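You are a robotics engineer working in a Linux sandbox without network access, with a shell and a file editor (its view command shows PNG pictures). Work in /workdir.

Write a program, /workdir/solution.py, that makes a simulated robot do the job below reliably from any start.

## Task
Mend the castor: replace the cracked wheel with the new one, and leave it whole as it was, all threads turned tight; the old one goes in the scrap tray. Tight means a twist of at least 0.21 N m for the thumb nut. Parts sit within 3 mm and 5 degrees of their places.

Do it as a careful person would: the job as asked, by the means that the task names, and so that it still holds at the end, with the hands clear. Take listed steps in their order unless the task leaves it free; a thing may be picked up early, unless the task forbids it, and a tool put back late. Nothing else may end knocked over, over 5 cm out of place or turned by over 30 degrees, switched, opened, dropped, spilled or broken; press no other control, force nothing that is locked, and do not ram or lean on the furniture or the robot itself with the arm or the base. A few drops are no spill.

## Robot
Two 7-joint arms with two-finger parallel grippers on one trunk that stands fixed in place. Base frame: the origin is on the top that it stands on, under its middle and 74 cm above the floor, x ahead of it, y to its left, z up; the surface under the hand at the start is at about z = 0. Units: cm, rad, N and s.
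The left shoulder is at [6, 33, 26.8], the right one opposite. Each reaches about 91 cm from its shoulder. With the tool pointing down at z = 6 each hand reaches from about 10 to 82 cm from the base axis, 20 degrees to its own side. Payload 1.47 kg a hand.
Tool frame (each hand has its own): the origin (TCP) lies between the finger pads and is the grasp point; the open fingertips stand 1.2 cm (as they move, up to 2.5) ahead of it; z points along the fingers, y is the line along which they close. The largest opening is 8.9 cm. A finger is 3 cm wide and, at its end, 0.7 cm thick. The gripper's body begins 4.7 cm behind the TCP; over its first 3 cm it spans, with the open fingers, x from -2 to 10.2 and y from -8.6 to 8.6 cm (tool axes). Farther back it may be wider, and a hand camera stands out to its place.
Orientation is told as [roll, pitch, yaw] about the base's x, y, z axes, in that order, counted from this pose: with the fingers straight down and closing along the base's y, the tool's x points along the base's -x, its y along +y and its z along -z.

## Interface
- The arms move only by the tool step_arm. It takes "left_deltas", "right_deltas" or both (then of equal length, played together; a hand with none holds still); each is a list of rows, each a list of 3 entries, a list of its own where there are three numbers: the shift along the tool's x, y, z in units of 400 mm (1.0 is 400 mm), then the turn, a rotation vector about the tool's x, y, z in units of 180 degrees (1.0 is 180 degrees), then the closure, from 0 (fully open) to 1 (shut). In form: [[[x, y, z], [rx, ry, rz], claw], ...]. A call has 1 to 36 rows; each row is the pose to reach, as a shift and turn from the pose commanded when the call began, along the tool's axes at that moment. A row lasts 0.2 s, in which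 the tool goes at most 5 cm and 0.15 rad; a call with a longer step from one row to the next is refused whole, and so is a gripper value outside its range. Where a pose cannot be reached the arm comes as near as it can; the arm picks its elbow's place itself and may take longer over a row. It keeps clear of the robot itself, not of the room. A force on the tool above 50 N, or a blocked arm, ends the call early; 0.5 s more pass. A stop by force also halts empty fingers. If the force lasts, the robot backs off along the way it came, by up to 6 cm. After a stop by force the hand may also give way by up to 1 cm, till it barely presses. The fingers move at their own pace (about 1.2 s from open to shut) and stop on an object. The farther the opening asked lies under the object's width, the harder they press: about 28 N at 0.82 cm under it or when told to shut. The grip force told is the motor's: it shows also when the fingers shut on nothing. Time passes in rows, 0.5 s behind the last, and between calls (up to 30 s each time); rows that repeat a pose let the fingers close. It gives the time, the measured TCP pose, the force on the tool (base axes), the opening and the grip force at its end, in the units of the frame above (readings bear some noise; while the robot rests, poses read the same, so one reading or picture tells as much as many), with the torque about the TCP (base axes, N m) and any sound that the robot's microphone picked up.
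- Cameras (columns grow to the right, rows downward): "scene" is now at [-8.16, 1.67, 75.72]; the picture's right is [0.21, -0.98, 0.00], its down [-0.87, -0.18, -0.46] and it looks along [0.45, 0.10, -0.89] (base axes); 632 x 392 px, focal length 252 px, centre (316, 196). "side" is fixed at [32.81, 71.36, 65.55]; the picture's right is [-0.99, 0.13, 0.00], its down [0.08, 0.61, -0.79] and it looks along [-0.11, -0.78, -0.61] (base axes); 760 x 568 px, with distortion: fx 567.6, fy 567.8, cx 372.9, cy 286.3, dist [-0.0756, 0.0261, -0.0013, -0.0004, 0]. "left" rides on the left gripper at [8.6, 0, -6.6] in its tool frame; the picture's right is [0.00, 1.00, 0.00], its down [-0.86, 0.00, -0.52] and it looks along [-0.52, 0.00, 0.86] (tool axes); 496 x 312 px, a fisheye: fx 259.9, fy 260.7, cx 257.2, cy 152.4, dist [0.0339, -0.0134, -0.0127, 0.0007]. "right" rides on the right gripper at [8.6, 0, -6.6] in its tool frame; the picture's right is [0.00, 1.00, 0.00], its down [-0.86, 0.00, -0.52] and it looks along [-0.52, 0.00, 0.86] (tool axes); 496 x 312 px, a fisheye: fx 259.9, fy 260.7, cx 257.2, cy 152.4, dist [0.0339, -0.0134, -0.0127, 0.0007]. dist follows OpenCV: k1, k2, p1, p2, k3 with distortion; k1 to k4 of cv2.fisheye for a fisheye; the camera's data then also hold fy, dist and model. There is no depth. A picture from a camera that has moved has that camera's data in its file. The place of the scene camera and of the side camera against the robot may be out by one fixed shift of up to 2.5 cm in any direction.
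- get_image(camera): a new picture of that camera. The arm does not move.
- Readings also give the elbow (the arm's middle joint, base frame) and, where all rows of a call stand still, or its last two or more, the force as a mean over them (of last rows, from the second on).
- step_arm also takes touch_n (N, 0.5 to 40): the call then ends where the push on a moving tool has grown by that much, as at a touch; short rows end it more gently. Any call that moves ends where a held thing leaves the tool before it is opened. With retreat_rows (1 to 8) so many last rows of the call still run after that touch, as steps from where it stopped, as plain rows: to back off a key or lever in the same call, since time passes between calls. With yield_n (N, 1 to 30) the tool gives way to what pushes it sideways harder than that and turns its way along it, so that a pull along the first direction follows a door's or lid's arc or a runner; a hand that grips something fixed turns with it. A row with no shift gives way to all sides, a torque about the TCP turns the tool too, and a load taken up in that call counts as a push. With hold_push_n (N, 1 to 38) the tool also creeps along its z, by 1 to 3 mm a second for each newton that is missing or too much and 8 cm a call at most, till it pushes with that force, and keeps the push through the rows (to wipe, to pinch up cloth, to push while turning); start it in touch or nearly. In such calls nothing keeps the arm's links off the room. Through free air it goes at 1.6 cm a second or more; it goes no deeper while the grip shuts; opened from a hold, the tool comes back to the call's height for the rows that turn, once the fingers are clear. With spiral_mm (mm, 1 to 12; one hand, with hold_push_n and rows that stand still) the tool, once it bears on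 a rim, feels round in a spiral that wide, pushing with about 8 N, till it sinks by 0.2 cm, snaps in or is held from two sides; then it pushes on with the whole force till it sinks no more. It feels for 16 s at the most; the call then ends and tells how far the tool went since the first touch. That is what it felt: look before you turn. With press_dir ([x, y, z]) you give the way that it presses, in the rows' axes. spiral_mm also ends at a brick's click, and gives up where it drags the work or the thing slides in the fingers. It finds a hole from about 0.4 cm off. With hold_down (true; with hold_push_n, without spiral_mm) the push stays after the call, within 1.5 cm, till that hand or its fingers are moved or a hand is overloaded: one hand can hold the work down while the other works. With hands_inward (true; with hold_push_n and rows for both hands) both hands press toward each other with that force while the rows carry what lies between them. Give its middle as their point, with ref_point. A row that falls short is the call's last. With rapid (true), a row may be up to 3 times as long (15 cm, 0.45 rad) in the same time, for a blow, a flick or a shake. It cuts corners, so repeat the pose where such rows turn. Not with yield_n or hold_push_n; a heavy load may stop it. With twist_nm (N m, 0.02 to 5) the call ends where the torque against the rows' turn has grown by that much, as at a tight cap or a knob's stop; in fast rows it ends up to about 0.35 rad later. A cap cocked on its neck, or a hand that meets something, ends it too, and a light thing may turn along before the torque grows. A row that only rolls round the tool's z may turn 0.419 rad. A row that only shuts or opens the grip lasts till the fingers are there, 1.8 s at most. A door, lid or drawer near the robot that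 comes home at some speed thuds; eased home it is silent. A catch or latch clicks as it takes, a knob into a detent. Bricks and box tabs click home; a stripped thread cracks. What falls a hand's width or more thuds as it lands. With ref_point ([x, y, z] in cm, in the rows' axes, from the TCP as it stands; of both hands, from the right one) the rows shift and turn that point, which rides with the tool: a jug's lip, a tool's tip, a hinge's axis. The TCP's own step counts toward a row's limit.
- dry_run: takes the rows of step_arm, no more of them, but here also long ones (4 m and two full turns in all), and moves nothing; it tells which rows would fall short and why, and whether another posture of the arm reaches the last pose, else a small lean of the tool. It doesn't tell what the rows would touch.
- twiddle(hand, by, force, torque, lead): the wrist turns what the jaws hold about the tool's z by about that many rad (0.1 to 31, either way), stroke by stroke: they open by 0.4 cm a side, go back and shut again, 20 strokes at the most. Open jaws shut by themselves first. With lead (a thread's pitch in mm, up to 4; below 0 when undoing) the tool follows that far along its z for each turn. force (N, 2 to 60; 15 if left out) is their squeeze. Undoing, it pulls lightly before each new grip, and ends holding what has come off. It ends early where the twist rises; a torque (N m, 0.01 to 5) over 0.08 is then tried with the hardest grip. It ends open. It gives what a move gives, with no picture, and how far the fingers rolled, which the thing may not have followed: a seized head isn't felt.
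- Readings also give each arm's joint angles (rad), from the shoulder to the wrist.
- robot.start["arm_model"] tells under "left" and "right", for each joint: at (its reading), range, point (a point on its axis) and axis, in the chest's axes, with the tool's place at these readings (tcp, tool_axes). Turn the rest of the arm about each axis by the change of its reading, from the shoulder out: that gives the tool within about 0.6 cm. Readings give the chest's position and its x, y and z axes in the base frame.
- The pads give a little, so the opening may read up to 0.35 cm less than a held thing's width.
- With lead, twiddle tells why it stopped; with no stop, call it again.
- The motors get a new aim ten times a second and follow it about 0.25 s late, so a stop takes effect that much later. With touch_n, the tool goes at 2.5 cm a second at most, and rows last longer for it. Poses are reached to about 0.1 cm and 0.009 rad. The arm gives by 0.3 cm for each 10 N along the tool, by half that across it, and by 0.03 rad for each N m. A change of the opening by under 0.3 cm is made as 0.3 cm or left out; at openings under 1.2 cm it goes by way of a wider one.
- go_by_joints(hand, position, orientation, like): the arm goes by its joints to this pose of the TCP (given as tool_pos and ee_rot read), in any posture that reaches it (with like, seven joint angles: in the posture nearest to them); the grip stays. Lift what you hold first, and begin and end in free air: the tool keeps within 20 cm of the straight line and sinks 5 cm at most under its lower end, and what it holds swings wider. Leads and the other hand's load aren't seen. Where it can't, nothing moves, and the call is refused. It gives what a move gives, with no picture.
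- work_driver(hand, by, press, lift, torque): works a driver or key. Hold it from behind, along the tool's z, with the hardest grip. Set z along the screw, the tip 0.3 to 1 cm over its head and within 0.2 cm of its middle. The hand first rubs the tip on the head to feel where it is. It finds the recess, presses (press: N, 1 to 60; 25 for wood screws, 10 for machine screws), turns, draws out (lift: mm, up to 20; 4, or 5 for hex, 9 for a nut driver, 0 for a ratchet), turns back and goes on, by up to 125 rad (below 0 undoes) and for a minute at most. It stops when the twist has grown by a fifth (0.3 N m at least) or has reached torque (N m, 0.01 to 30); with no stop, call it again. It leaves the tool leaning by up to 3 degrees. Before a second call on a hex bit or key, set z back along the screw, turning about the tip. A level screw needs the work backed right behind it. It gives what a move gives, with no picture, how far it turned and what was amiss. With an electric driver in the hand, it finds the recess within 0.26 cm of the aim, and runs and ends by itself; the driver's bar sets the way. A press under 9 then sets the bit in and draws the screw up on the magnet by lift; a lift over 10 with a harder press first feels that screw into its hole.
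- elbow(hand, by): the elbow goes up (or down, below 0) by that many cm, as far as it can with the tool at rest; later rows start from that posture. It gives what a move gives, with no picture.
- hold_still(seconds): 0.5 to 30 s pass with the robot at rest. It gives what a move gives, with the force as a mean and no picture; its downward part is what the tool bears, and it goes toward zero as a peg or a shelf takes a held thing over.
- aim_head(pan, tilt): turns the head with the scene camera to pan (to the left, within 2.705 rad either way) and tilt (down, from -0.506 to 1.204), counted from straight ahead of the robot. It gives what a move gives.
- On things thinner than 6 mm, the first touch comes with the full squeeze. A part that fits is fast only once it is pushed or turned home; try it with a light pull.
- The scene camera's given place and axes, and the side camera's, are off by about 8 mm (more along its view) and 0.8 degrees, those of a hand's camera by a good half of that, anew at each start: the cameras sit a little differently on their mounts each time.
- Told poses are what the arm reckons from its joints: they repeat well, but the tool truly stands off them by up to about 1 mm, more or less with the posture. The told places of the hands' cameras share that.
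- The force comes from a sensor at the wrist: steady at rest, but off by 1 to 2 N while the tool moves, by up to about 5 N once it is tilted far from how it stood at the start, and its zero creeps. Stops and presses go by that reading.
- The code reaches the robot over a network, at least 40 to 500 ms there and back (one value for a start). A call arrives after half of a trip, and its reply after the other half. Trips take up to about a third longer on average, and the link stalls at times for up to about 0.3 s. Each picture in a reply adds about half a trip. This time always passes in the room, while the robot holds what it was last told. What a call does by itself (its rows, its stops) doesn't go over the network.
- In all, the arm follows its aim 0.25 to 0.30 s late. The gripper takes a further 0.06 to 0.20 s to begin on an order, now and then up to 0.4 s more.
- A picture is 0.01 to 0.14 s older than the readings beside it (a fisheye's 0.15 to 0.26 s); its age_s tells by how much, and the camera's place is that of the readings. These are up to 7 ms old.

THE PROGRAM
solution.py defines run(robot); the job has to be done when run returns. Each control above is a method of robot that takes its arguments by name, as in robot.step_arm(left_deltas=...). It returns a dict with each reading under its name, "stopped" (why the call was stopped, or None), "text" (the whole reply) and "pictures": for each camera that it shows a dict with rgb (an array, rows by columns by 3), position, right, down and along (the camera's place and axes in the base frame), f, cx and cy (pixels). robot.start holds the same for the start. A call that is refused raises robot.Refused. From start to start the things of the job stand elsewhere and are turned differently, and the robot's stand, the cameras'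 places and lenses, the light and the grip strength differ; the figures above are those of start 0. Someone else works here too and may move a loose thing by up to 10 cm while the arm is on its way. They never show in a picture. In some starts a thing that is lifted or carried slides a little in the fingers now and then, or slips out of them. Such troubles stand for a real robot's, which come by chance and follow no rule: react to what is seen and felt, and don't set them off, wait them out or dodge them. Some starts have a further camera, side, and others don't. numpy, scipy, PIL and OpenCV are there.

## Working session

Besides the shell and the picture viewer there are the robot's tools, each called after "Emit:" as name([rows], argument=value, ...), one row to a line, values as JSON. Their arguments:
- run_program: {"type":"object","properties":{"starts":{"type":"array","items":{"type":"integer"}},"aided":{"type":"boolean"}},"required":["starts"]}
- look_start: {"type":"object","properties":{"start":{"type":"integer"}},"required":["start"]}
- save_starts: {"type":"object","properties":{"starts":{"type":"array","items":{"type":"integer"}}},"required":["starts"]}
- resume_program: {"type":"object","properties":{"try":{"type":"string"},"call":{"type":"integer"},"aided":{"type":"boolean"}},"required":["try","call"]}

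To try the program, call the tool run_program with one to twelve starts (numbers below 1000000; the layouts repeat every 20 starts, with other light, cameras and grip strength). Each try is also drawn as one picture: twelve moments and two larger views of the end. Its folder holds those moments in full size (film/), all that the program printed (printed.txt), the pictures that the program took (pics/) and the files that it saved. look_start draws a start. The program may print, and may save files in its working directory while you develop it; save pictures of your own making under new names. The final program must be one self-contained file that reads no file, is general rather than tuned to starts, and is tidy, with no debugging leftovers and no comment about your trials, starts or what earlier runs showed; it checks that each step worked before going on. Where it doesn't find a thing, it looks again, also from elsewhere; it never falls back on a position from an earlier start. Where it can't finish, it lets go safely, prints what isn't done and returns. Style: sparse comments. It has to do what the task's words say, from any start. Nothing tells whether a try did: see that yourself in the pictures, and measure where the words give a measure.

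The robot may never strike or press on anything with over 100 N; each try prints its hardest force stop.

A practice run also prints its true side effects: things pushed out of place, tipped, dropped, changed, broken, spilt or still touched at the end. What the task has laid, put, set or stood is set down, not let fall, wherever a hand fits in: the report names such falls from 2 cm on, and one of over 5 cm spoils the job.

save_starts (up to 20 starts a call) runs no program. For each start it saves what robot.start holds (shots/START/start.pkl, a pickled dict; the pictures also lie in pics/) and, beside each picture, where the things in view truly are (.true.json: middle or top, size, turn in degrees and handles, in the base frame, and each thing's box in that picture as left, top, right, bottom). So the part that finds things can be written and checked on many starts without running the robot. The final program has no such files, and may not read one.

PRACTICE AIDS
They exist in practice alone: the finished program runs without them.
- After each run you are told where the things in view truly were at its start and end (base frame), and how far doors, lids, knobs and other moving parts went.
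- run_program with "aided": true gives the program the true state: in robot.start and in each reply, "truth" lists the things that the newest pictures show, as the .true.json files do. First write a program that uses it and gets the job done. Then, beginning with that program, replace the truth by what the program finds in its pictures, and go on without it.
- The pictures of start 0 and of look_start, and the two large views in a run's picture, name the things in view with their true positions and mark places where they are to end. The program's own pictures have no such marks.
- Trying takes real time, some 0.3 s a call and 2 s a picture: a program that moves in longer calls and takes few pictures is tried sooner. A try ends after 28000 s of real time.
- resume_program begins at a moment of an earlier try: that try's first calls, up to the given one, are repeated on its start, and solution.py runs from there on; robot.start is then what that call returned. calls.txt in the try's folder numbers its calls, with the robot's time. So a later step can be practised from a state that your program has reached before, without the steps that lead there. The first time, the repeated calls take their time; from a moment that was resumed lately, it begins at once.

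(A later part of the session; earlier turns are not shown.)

View /tmp/m0.png

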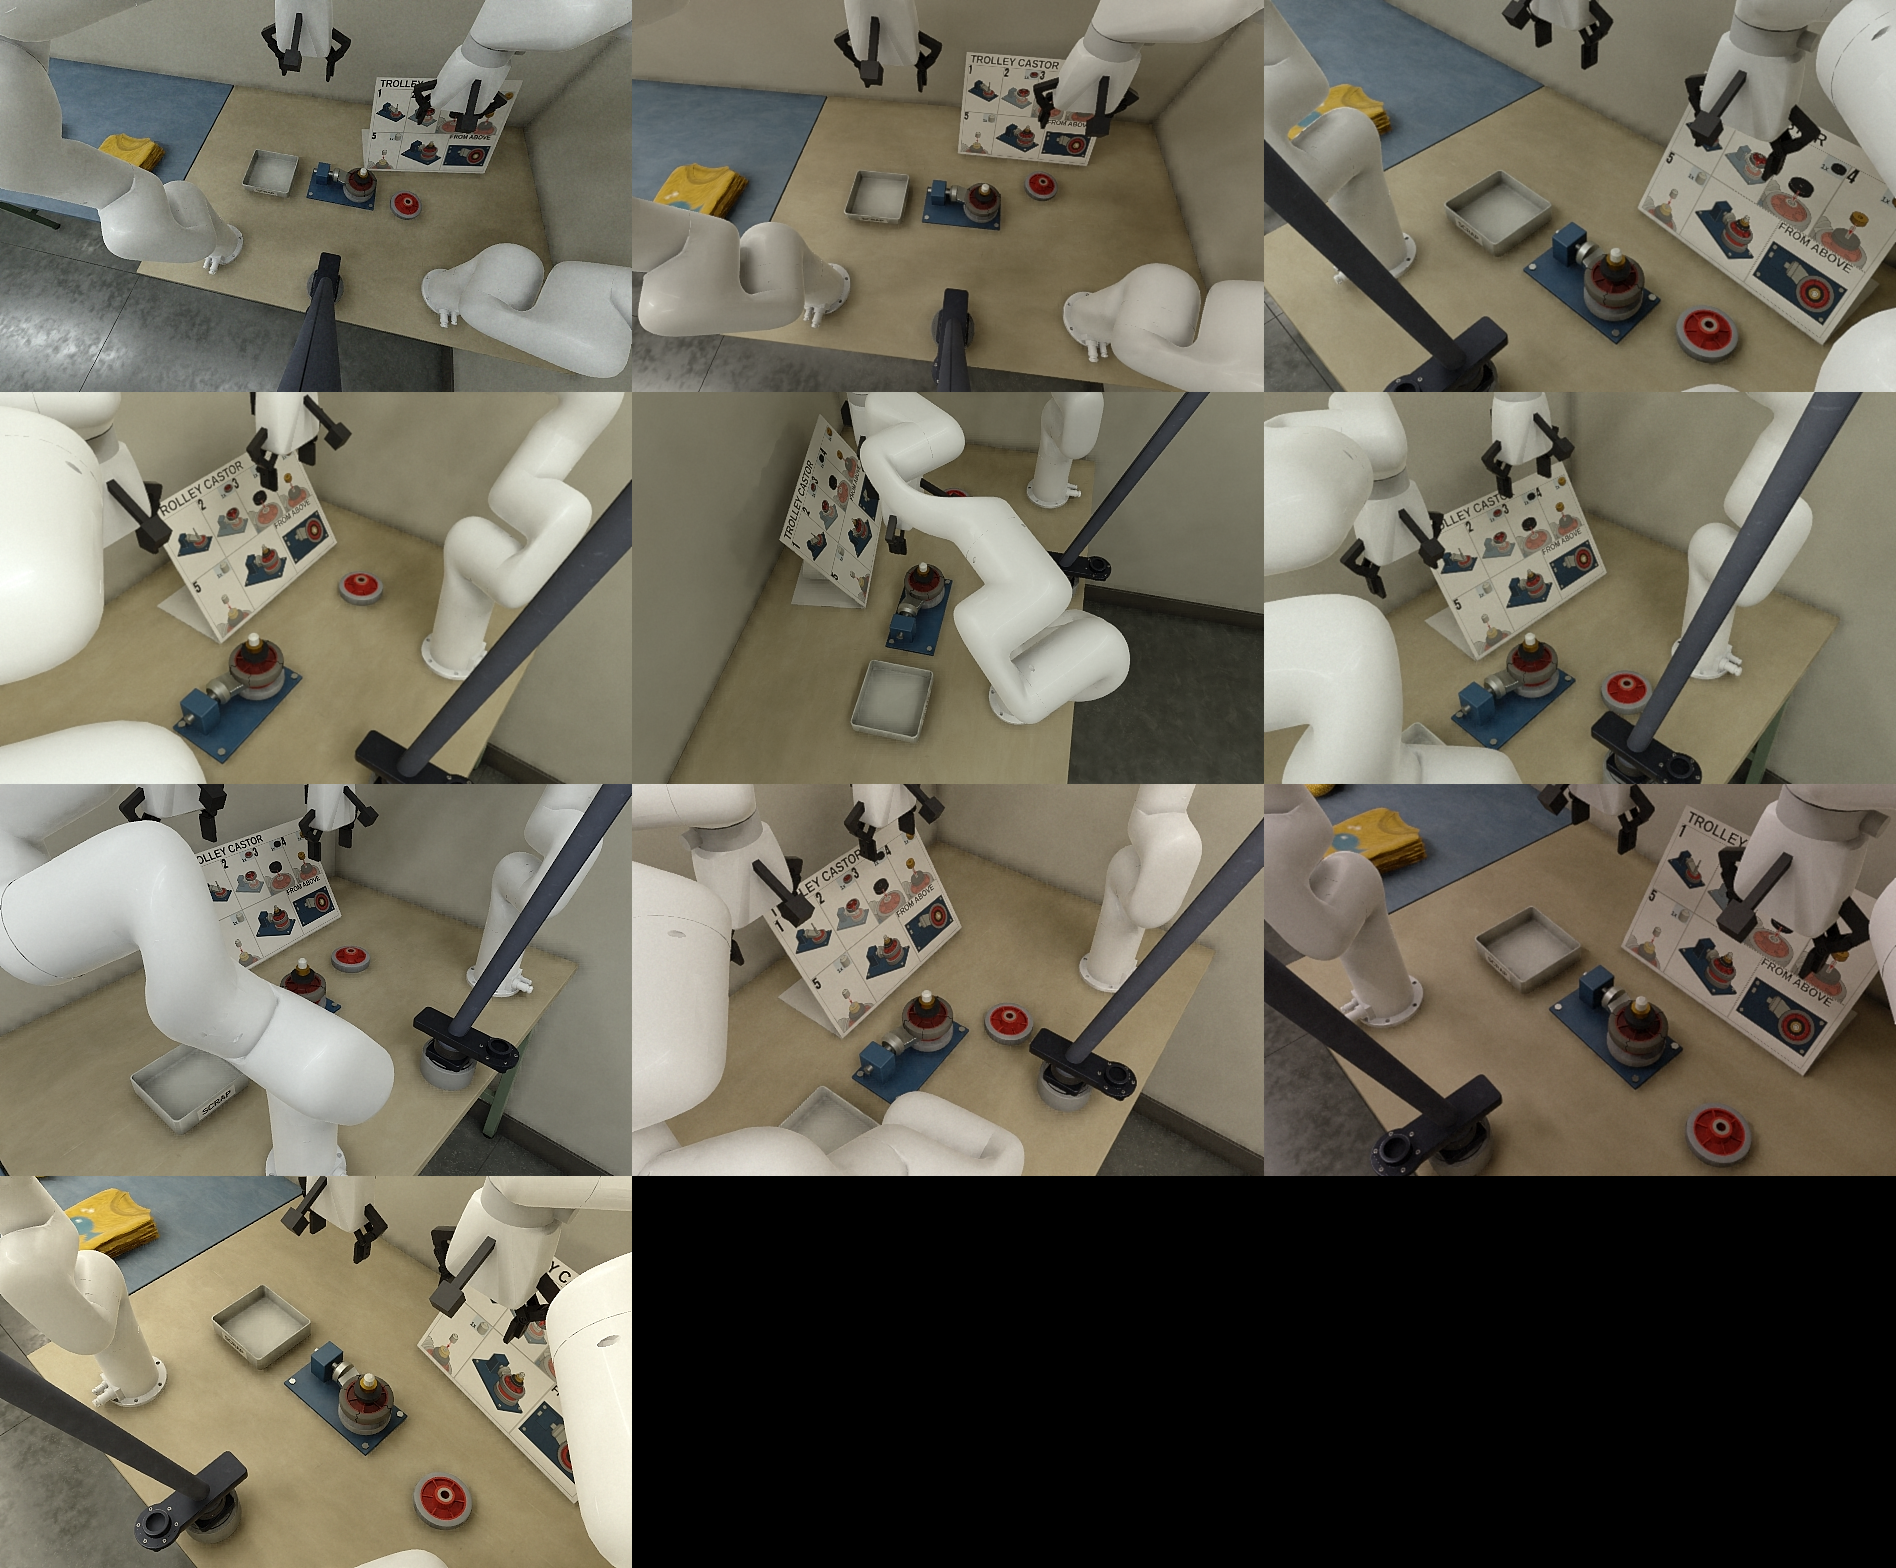

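View /tmp/m1.png

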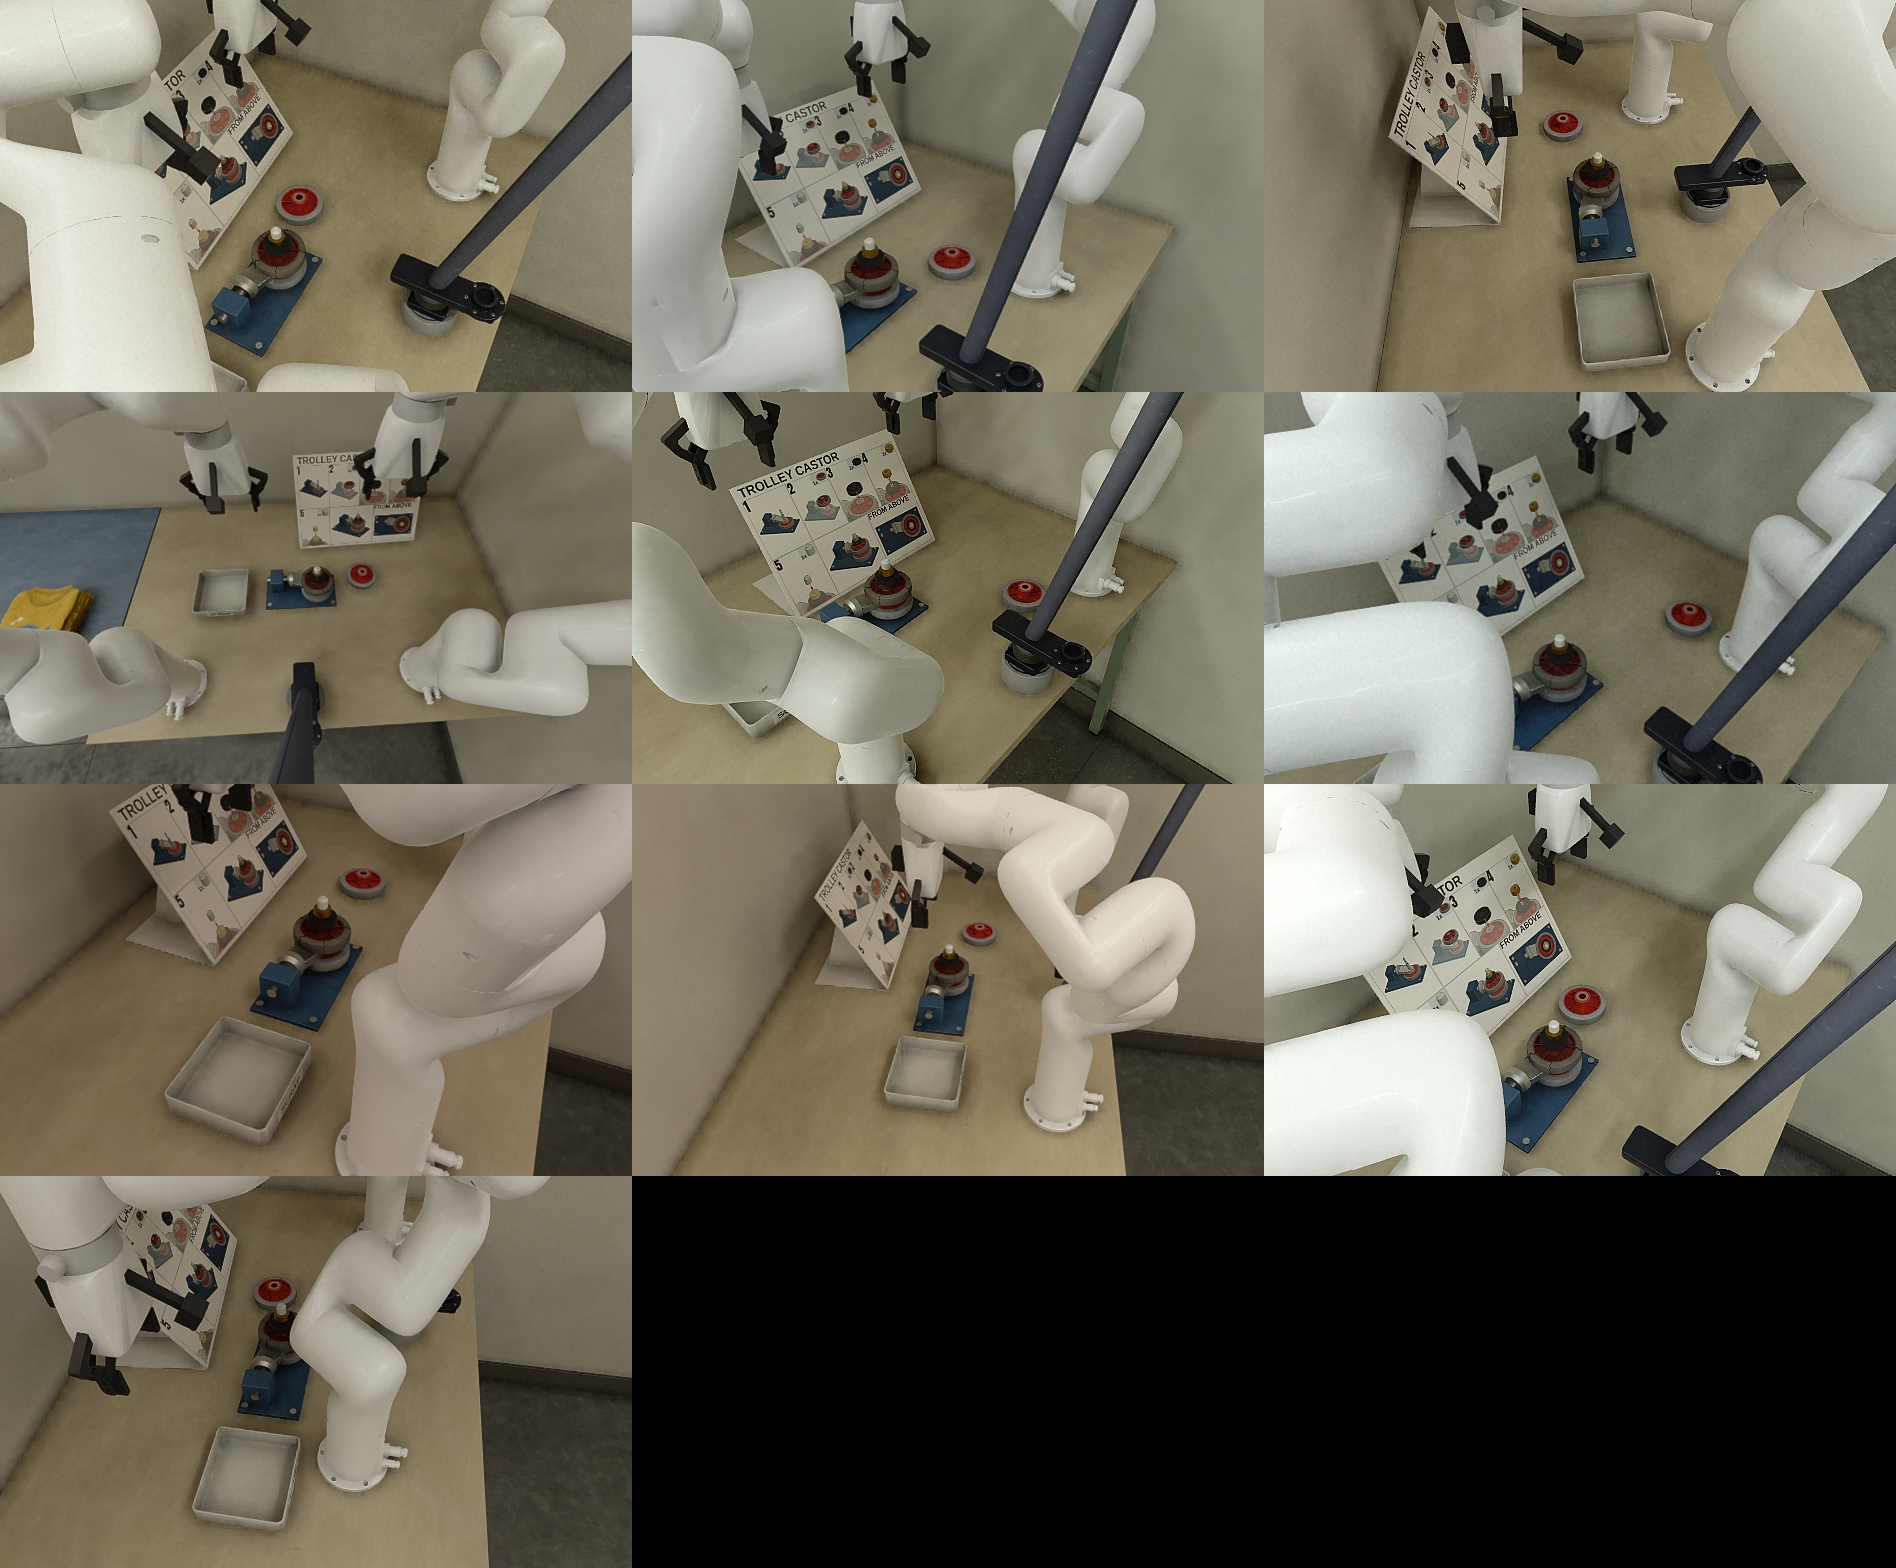

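```bash
cd /workdir; python3 -c "
import json,glob,pickle
for s in range(20):
    seen={}
    for f in sorted(glob.glob(f'shots/{s}/pics/*.true.json')):
        for t in json.load(open(f))['things']:
            seen[t['name']]=t
    d=pickle.load(open(f'shots/{s}/start.pkl','rb'))
    print(s,'ax',seen['axle cap']['centre'][:2],'new',seen['new wheel']['centre'][:2],'tray',seen['scrap tray']['centre'][:2],'leaf',seen['leaflet']['centre'][:2],seen['leaflet']['yaw'],'L',d['left_tool_pos'],'R',d['right_tool_pos'],d['right_ee_rot'][2],d.get('head pan, tilt'),d['pictures']['right']['f'],d['pictures']['right']['rgb'].shape, list(d['pictures']))
"
python3 -c "
import cv2,numpy as np
a=cv2.imread('shots/0/pics/000_side.png')[230:410,240:400]
b=cv2.imread('shots/0/pics/000_right.png')[0:130,190:450]
a=cv2.resize(a,None,fx=5,fy=5,interpolation=cv2.INTER_CUBIC);b=cv2.resize(b,None,fx=5,fy=5,interpolation=cv2.INTER_CUBIC)
cv2.imwrite('/tmp/a.png',a);cv2.imwrite('/tmp/b.png',b)
"
```

```text
0 ax [32.9, -4.9] new [30.7, -20.9] tray [32.9, 25.1] leaf [55.0, -25.1] -80.0 L [37.12, 12.4, 40.3] R [34.54, -18.36, 34.77] 0.0 [0.209, 1.091] 259.9 (312, 496, 3) ['scene', 'right', 'left', 'side']
1 ax [32.9, -4.9] new [42.8, -23.0] tray [32.9, 25.1] leaf [62.4, -17.5] -90.0 L [36.16, 15.07, 41.12] R [34.87, -17.76, 35.93] 0.0 [0.11, 1.035] 259.9 (312, 496, 3) ['scene', 'right', 'left', 'side']
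2 ax [27.9, -4.9] new [33.2, -20.5] tray [27.9, 25.1] leaf [56.4, -15.3] -96.0 L [36.54, 14.15, 38.05] R [35.35, -16.84, 35.56] 0.0 None 259.9 (312, 496, 3) ['scene', 'right', 'left', 'side']
3 ax [32.9, -4.9] new [31.2, -38.5] tray [32.9, 25.1] leaf [55.2, -29.2] -90.0 L [36.91, 13.17, 39.99] R [34.55, -18.43, 39.23] 0.0 None 259.9 (312, 496, 3) ['scene', 'right', 'left', 'side']
4 ax [32.9, 10.1] new [32.2, -22.6] tray [32.9, 40.1] leaf [59.3, -2.4] -82.0 L [32.03, 22.49, 41.19] R [46.15, -3.13, 33.94] 0.0 None 259.9 (312, 496, 3) ['scene', 'right', 'left', 'side']
5 ax [27.9, -4.9] new [12.0, -14.4] tray [27.9, 25.1] leaf [50.2, -22.9] -92.0 L [37.44, 11.29, 32.49] R [36.28, -14.61, 38.79] 0.002 None 259.9 (312, 496, 3) ['scene', 'right', 'left', 'side']
6 ax [32.9, 5.1] new [36.8, -16.4] tray [32.9, 35.1] leaf [63.3, -12.1] -90.0 L [39.91, 23.52, 42.0] R [38.04, -9.29, 32.1] 0.003 None 259.9 (312, 496, 3) ['scene', 'right', 'left', 'side']
7 ax [27.9, 5.1] new [16.1, -6.6] tray [27.9, 35.1] leaf [51.1, -5.3] -90.0 L [36.94, 27.9, 40.16] R [39.17, -0.48, 39.08] 0.004 None 259.9 (312, 496, 3) ['scene', 'right', 'left', 'side']
8 ax [32.9, -4.9] new [30.6, -24.9] tray [32.9, 25.1] leaf [58.7, -6.4] -88.0 L [37.79, 10.32, 34.81] R [33.15, -20.85, 38.4] 0.0 None 259.9 (312, 496, 3) ['scene', 'right', 'left', 'side']
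9 ax [32.9, -4.9] new [29.8, -26.0] tray [32.9, 25.1] leaf [59.3, -23.3] -101.0 L [38.22, 8.52, 32.49] R [34.52, -18.55, 40.18] 0.0 None 259.9 (312, 496, 3) ['scene', 'right', 'left', 'side']
10 ax [27.9, 5.1] new [32.4, -10.3] tray [27.9, 35.1] leaf [53.2, -7.7] -86.0 L [31.22, 23.6, 41.6] R [38.37, -7.83, 36.54] 0.0 None 259.9 (312, 496, 3) ['scene', 'right', 'left', 'side']
11 ax [27.9, -9.9] new [21.4, -26.7] tray [27.9, 20.1] leaf [55.5, -27.0] -91.0 L [38.81, 5.48, 29.18] R [37.93, -26.52, 35.99] 0.002 None 259.9 (312, 496, 3) ['scene', 'right', 'left', 'side']
12 ax [22.9, -4.9] new [28.1, -27.6] tray [22.9, 25.1] leaf [52.2, -21.2] -94.0 L [38.38, 7.68, 38.11] R [34.83, -17.88, 41.77] 0.0 None 259.9 (312, 496, 3) ['scene', 'right', 'left', 'side']
13 ax [32.9, -4.9] new [37.4, -20.1] tray [32.9, 25.1] leaf [60.9, -20.4] -88.0 L [36.75, 13.69, 34.35] R [33.86, -19.76, 39.23] 0.0 [-0.063, 1.051] 259.9 (312, 496, 3) ['scene', 'right', 'left', 'side']
14 ax [32.9, 5.1] new [13.1, -17.5] tray [32.9, 35.1] leaf [53.8, -0.2] -91.0 L [37.48, 27.27, 40.5] R [38.05, -9.21, 37.25] 0.0 None 259.9 (312, 496, 3) ['scene', 'right', 'left', 'side']
15 ax [27.9, 0.1] new [20.7, -32.1] tray [27.9, 30.1] leaf [55.7, -6.0] -88.0 L [36.72, 13.52, 37.58] R [34.77, -18.06, 39.11] -0.003 None 259.9 (312, 496, 3) ['scene', 'right', 'left', 'side']
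16 ax [27.9, 0.1] new [28.8, -25.8] tray [27.9, 30.1] leaf [54.2, -11.7] -90.0 L [36.53, 14.18, 32.31] R [36.39, -14.45, 32.2] 0.0 None 259.9 (312, 496, 3) ['scene', 'right', 'left', 'side']
17 ax [32.9, 0.1] new [27.7, -23.5] tray [32.9, 30.1] leaf [58.0, -17.0] -89.0 L [35.1, 17.37, 34.92] R [37.07, -12.56, 38.53] -0.002 None 259.9 (312, 496, 3) ['scene', 'right', 'left', 'side']
18 ax [27.9, -9.9] new [32.2, -25.8] tray [27.9, 20.1] leaf [52.5, -16.5] -92.0 L [46.2, 2.85, 35.26] R [37.56, -26.99, 32.64] 0.002 None 259.9 (312, 496, 3) ['scene', 'right', 'left', 'side']
19 ax [22.9, 10.1] new [28.4, -5.8] tray [22.9, 40.1] leaf [49.4, -2.5] -84.0 L [32.94, 42.0, 35.24] R [31.74, 4.27, 40.94] 0.0 None 259.9 (312, 496, 3) ['scene', 'right', 'left', 'side']
```

View /tmp/a.png

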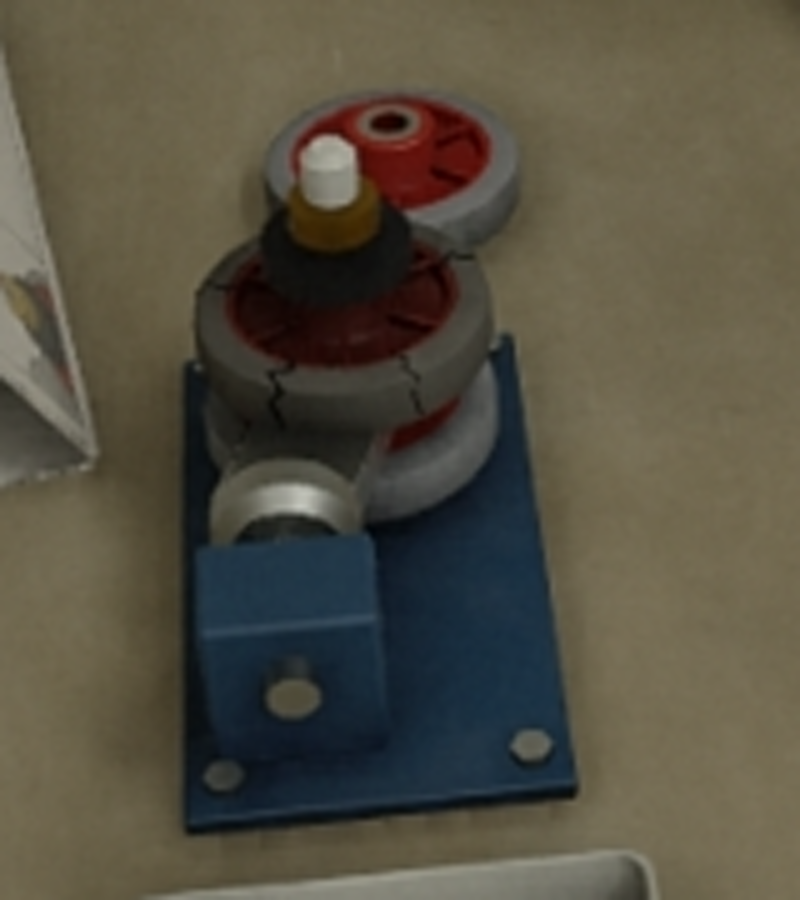

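View /tmp/b.png

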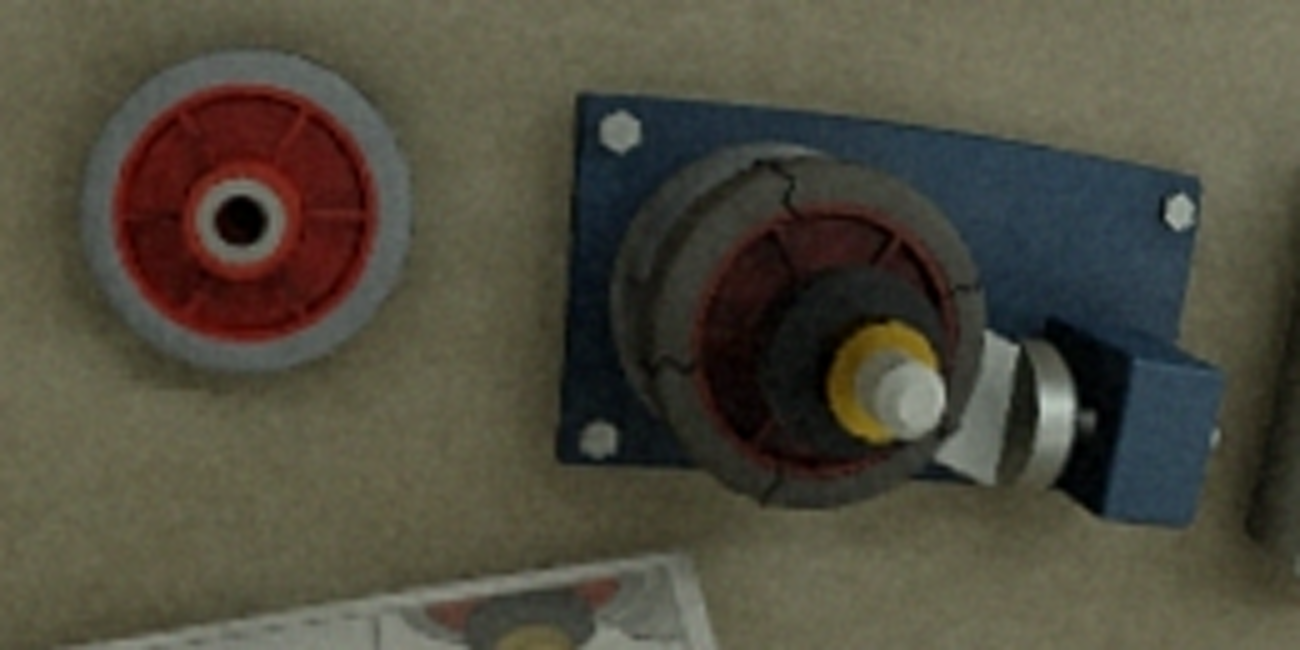

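```bash
mkdir -p /workdir/dev; cd /workdir; cat > dev/base.py <<'EOF'
import numpy as np, cv2, pickle
from scipy.spatial.transform import Rotation as Rot

DOWN = np.diag([-1.0, 1.0, -1.0])

def rpy(roll=0.0, pitch=0.0, yaw=0.0):
    return Rot.from_euler('xyz', [roll, pitch, yaw]).as_matrix() @ DOWN

class Hand:
    def __init__(self, robot, side, reading):
        self.robot, self.side, self.r = robot, side, reading
        self.claw = max(0.0, min(1.0, 1 - self.gap / 8.9)) if self.r[side + '_finger_force'] < 3 else 1.0
    @property
    def pos(self): return np.array(self.r[self.side + '_tool_pos'], float)
    @property
    def rot(self): return rpy(*self.r[self.side + '_ee_rot'])
    @property
    def gap(self): return self.r[self.side + '_finger_gap']
    @property
    def force(self): return np.array(self.r[self.side + '_contact_force'], float)
    def show(self, tag=''):
        r, s = self.r, self.side
        print(f"{tag:14s} t={r['clock']:.1f} p={r[s+'_tool_pos']} r={r[s+'_ee_rot']} F={r[s+'_contact_force']} M={r[s+'_moment']} gap={r[s+'_finger_gap']} gf={r[s+'_finger_force']} j7={r[s+'_joint angles'][6]} stop={r['stopped']}")
        extra = [l for l in r['text'].split('\n') if not l.startswith(('left_', 'right_', 'clock', 'chest', 'head pan'))]
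        if extra: print('      >>', ' | '.join(extra))
    def rows(self, rows, **kw):
        self.r = self.robot.step_arm(**{self.side + '_deltas': rows}, **kw)
        return self.r
    def move(self, pos=None, rot=None, claw=None, step=4.0, turn=0.13, hold=0, **kw):
        if claw is not None: self.claw = claw
        pos = self.pos if pos is None else np.array(pos, float)
        rot = self.rot if rot is None else rot
        while True:
            d = self.rot.T @ (pos - self.pos)
            w = Rot.from_matrix(self.rot.T @ rot).as_rotvec()
            n = int(max(1, np.ceil(np.linalg.norm(d) / step), np.ceil(np.linalg.norm(w) / turn)))
            m = min(n, 36 - hold)
            rows = [[list(d * k / n / 40), list(w * k / n / np.pi), self.claw] for k in range(1, m + 1)]
            rows += [rows[-1]] * hold
            self.rows(rows, **kw)
            if m == n or self.r['stopped']: return self.r
    def grip(self, claw, hold=0):
        self.claw = claw
        return self.rows([[[0, 0, 0], [0, 0, 0], claw]] * (1 + hold))
    def pic(self, cam=None):
        r = self.robot.get_image(camera=cam or self.side)
        return r['pictures'][cam or self.side]
EOF
cat > dev/ex1.py <<'EOF'

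def run(robot):
    R = Hand(robot, 'right', robot.start)
    L = Hand(robot, 'left', robot.start)
    L.move([30, 35, 35]); L.show('left away')
    R.move([42, -23, 24], rpy(0, -0.5, 0.17)); R.show('leaflet')
    print(list(R.r.keys()), list(R.r['pictures']))
    print(R.r['text'])
    R.pic()
    R.move([42, -33, 22], rpy(0, -0.5, 0.17)); R.pic()
    R.move([39, -13, 22], rpy(0, -0.5, 0.17)); R.pic()
    R.move([33, -4.9, 24], rpy(0, 0, 0)); R.show('over'); r = R.pic()
    R.move([32.9, -4.9, 17.5], rpy(0, 0, 0)); R.show('over'); R.pic()
    R.move([30.7, -20.9, 17.5], rpy(0, 0, 0)); R.pic()
    R.move([30.7, -20.9, 7], rpy(0, 0, 0)); R.show('over new'); R.pic()
    R.move([25, -20.9, 7], rpy(0, -0.4, 0)); R.show('side new'); R.pic()
    R.move([25, -20.9, 15], rpy(0, 0, 0))
    R.move([33, -14, 12], rpy(0, 0, 1.57)); R.show(); R.pic()
    R.move([33, -14, 8], rpy(0, -0.5, 1.57)); R.show(); R.pic()
    R.pic('side')
EOF
cat dev/base.py dev/ex1.py > solution.py
```

```text
(no output)
```

Emit:
run_program(starts=[0], aided=true)

```text
start 0: the program ran to its end; ended at 27 s after 23 calls; force stops 0; side effects: none; picture: runs/002_start0/film.png
truly, at the start (base frame, cm): new wheel middle [30.7, -20.9, 1.8], turned 149.0 degrees; thread guard middle [32.9, -4.9, 9.6], turned -90.0 degrees; thumb nut middle [32.9, -4.9, 10.9], turned -90.0 degrees; axle cap middle [32.9, -4.9, 12.8], turned -90.0 degrees; cracked wheel middle [32.9, -4.9, 7.2], turned -90.0 degrees; castor scrap top [32.9, 25.1, 0.4], turned -90.0 degrees; leaflet middle [55.0, -25.1, 13.3], turned -80.0 degrees; scrap tray middle [32.9, 25.1, 2.0], turned -90.0 degrees
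truly, at the end (base frame, cm): new wheel middle [30.7, -20.9, 1.8], turned 149.0 degrees; thread guard middle [32.9, -4.9, 9.6], turned -90.0 degrees; thumb nut middle [32.9, -4.9, 10.9], turned -90.0 degrees; axle cap middle [32.9, -4.9, 12.8], turned -90.0 degrees; cracked wheel middle [32.9, -4.9, 7.2], turned -90.0 degrees; castor scrap top [32.9, 25.1, 0.4], turned -90.0 degrees; leaflet middle [55.0, -25.1, 13.3], turned -80.0 degrees; scrap tray middle [32.9, 25.1, 2.0], turned -90.0 degrees
 tool's z of", 'chest position', 'chest axes', 'head pan, tilt', 'truth', 'pictures'] []
clock: 4.2
left_tool_pos: [29.96, 34.96, 34.98]
left_ee_rot: [0.0, -0.002, 0.0]
left_contact_force: [0.0, 0.2, 0.3]
left_moment: [-0.02, -0.01, 0.01]
left_finger_gap: 8.87
left_finger_force: 0.0
left_joint angles: [0.691, -0.937, -0.421, 2.328, -0.339, 1.698, -2.754]
left_elbow: [-8.6, 47.89, 48.01]
right_tool_pos: [42.03, -23.01, 24.04]
right_ee_rot: [0.004, -0.499, 0.169]
right_contact_force: [-0.1, -0.1, 0.0]
right_moment: [-0.01, -0.01, 0.05]
right_finger_gap: 8.87
right_finger_force: 0.1
right_joint angles: [0.867, -0.789, -0.562, 2.74, -0.759, 0.716, -2.473]
right_elbow: [-3.29, -48.3, 50.6]
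right joints allow a turn about the tool's z of: [6.283, -0.873]
chest position: [0.01, -0.02, 26.79]
chest axes: [[1.0, 0.0, 0.0], [0.0, 1.0, 0.0], [0.0, 0.0, 1.0]]
head pan, tilt: [0.209, 1.091]
over           t=11.1 p=[33.03, -4.82, 24.04] r=[0.002, -0.003, 0.0] F=[-0.1, -0.3, 0.6] M=[0.04, -0.02, 0.0] gap=8.87 gf=0.1 j7=-2.227 stop=None
      >> right joints allow a turn about the tool's z of: [5.411, -0.873]
over           t=13.4 p=[32.86, -4.84, 17.46] r=[-0.005, 0.002, 0.0] F=[0.1, 0.0, 0.3] M=[0.01, 0.03, 0.01] gap=8.87 gf=0.2 j7=-2.246 stop=None
      >> right joints allow a turn about the tool's z of: [5.411, -0.873]
over new       t=17.4 p=[30.7, -20.95, 7.05] r=[0.003, 0.0, 0.0] F=[0.0, 0.2, -0.1] M=[-0.04, 0.01, -0.01] gap=8.87 gf=0.1 j7=-2.386 stop=None
      >> right joints allow a turn about the tool's z of: [6.283, -1.222]
side new       t=19.2 p=[26.92, -20.86, 6.99] r=[-0.002, -0.262, 0.002] F=[0.3, 0.0, -0.3] M=[0.0, 0.04, 0.01] gap=8.87 gf=0.1 j7=-1.937 stop=None
      >> right hand out of reach, approached as far as the arm can: row 3 (row 3: the arm would meet the robot's body; short by 0.5 cm and 0.035 rad) | right joints allow a turn about the tool's z of: [4.887, -1.222]
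               t=25.1 p=[32.98, -14.01, 11.97] r=[0.003, 0.0, 1.573] F=[-0.1, -0.1, 0.1] M=[0.02, -0.01, 0.0] gap=8.87 gf=0.0 j7=-3.063 stop=None
      >> right joints allow a turn about the tool's z of: [6.283, 0.0]
               t=26.4 p=[32.97, -14.04, 11.85] r=[0.005, -0.009, 1.572] F=[-0.2, -0.1, -0.4] M=[0.02, -0.01, 0.0] gap=8.87 gf=0.0 j7=-3.065 stop=None
      >> right hand out of reach, approached as far as the arm can: row 1 (row 1: joint 2, 7 at its end (1 is at the shoulder); short by 0.9 cm and 0.105 rad) | right joints allow a turn about the tool's z of: [6.109, 0.0]
```

```bash
cd /workdir; ls -R runs/002_start0 | head -70; cat runs/002_start0/calls.txt | cut -c1-200; head -c 1500 runs/002_start0/printed.txt; ls runs
```

```text
runs/002_start0:
calls.txt
film
film.png
pics
printed.txt
solution.py

runs/002_start0/film:
00_0s.png
01_0s.png
02_6s.png
03_6s.png
04_11s.png
05_11s.png
06_17s.png
07_17s.png
08_25s.png
09_25s.png
10_27s.png
11_27s.png

runs/002_start0/pics:
000_left.json
000_left.png
000_right.json
000_right.png
000_scene.json
000_scene.png
000_side.json
000_side.png
003_right.json
003_right.png
006_right.json
006_right.png
008_right.json
008_right.png
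011_right.json
011_right.png
013_right.json
013_right.png
015_right.json
015_right.png
018_right.json
018_right.png
020_right.json
020_right.png
024_right.json
024_right.png
026_right.json
026_right.png
027_side.json
027_side.png
1 2.3 s step_arm
2 4.2 s step_arm
3 4.4 s get_image
4 5.9 s step_arm
5 6.1 s get_image
6 9.0 s step_arm
7 9.2 s get_image
8 11.1 s step_arm
9 11.3 s get_image
10 13.4 s step_arm
11 13.6 s get_image
12 15.7 s step_arm
13 15.9 s get_image
14 17.4 s step_arm
15 17.6 s get_image
16 19.2 s step_arm
17 19.4 s get_image
18 20.9 s step_arm
19 25.1 s step_arm
20 25.4 s get_image
21 26.4 s step_arm
22 26.8 s get_image
23 27.1 s get_image
left away      t=2.3 p=[29.94, 35.01, 34.96] r=[-0.002, -0.002, 0.0] F=[0.1, 0.2, 0.2] M=[-0.02, 0.01, 0.0] gap=8.87 gf=0.1 j7=-2.756 stop=None
      >> left joints allow a turn about the tool's z of: [1.571, -6.283]
leaflet        t=4.2 p=[42.03, -23.01, 24.04] r=[0.004, -0.499, 0.169] F=[-0.1, -0.1, 0.0] M=[-0.01, -0.01, 0.05] gap=8.87 gf=0.1 j7=-2.473 stop=None
      >> right joints allow a turn about the tool's z of: [6.283, -0.873]
['stopped', 'text', 'clock', 'left_tool_pos', 'left_ee_rot', 'left_contact_force', 'left_moment', 'left_finger_gap', 'left_finger_force', 'left_joint angles', 'left_elbow', 'right_tool_pos', 'right_ee_rot', 'right_contact_force', 'right_moment', 'right_finger_gap', 'right_finger_force', 'right_joint angles', 'right_elbow', "right joints allow a turn about the tool's z of", 'chest position', 'chest axes', 'head pan, tilt', 'truth', 'pictures'] []
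clock: 4.2
left_tool_pos: [29.96, 34.96, 34.98]
left_ee_rot: [0.0, -0.002, 0.0]
left_contact_force: [0.0, 0.2, 0.3]
left_moment: [-0.02, -0.01, 0.01]
left_finger_gap: 8.87
left_finger_force: 0.0
left_joint angles: [0.691, -0.937, -0.421, 2.328, -0.339, 1.698, -2.754]
left_elbow: [-8.6, 47.89, 48.01]
right_tool_pos: [42.03, -23.01, 24.04]
right_ee_rot: [0.004, -0.499, 0.169]
right_contact_force: [-0.1, -0.1, 0.0]
right_moment: [-0.01, -0.01, 0.05]
right_finger_gap: 8.87
right_finger_force: 0.1
right_joint angles: [0.867, -0.789, -0.562, 2.74, -0.759, 0.716, -2.473]
right_elbow: [-3.29, -48.3, 50.6]
righ002_start0
```

View /workdir/runs/002_start0/film.png

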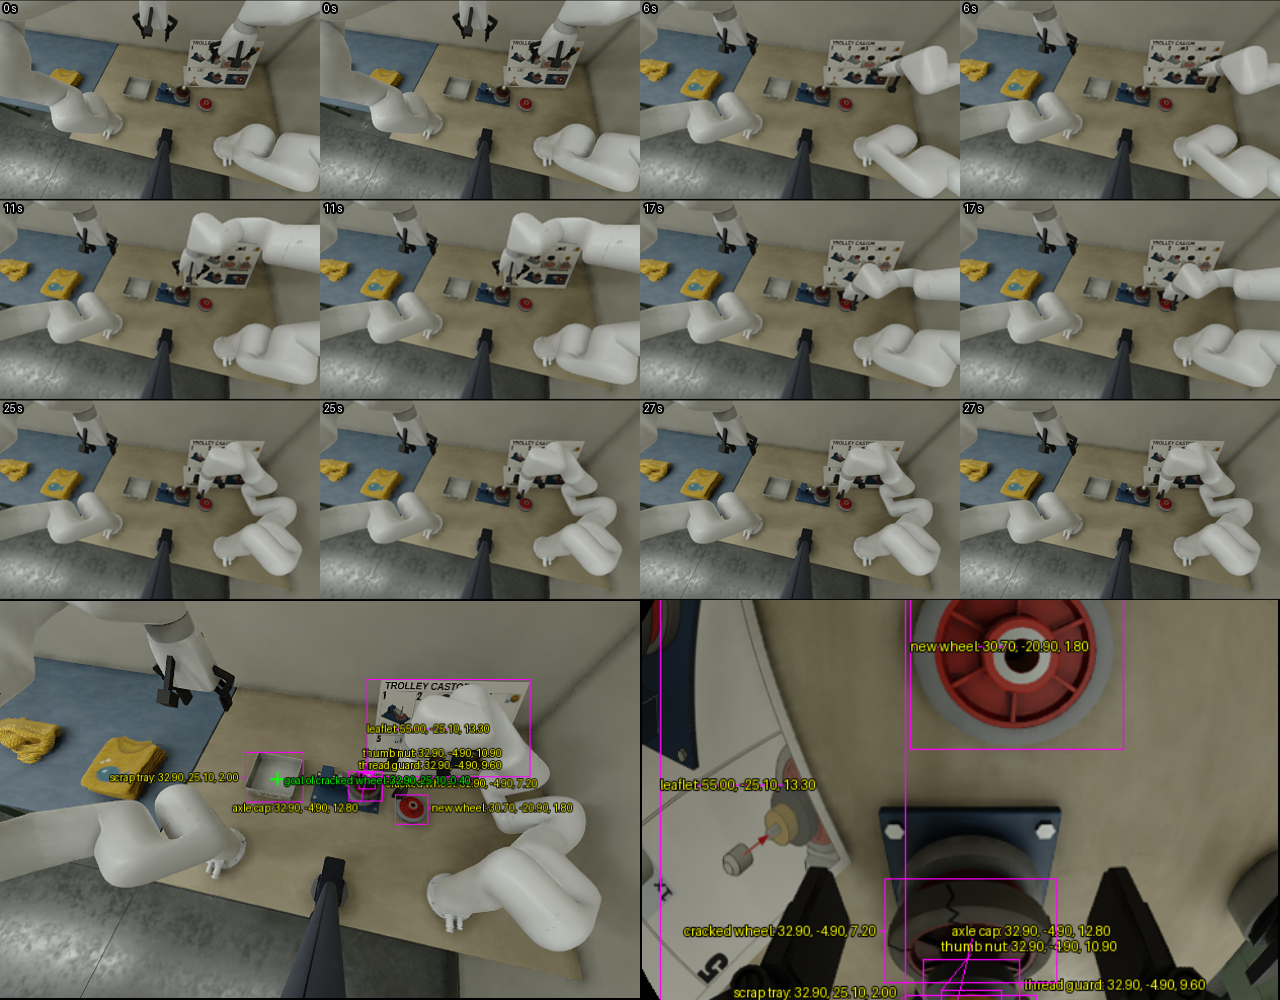

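```bash
cd /workdir; python3 -c "
import cv2,numpy as np
P='runs/002_start0/pics/'
def g(n,rot=False,s=2):
    i=cv2.imread(P+n+'_right.png')
    if rot: i=i[::-1,::-1]
    return cv2.resize(i,None,fx=s,fy=s,interpolation=cv2.INTER_CUBIC)
cv2.imwrite('/tmp/a.png',np.vstack([np.hstack([g('003',1),g('006',1)]),np.hstack([g('008',1),g('011',1)])]))
cv2.imwrite('/tmp/b.png',np.vstack([np.hstack([g('013'),g('015')]),np.hstack([g('018'),g('020')])]))
"
```

```text
(no output)
```

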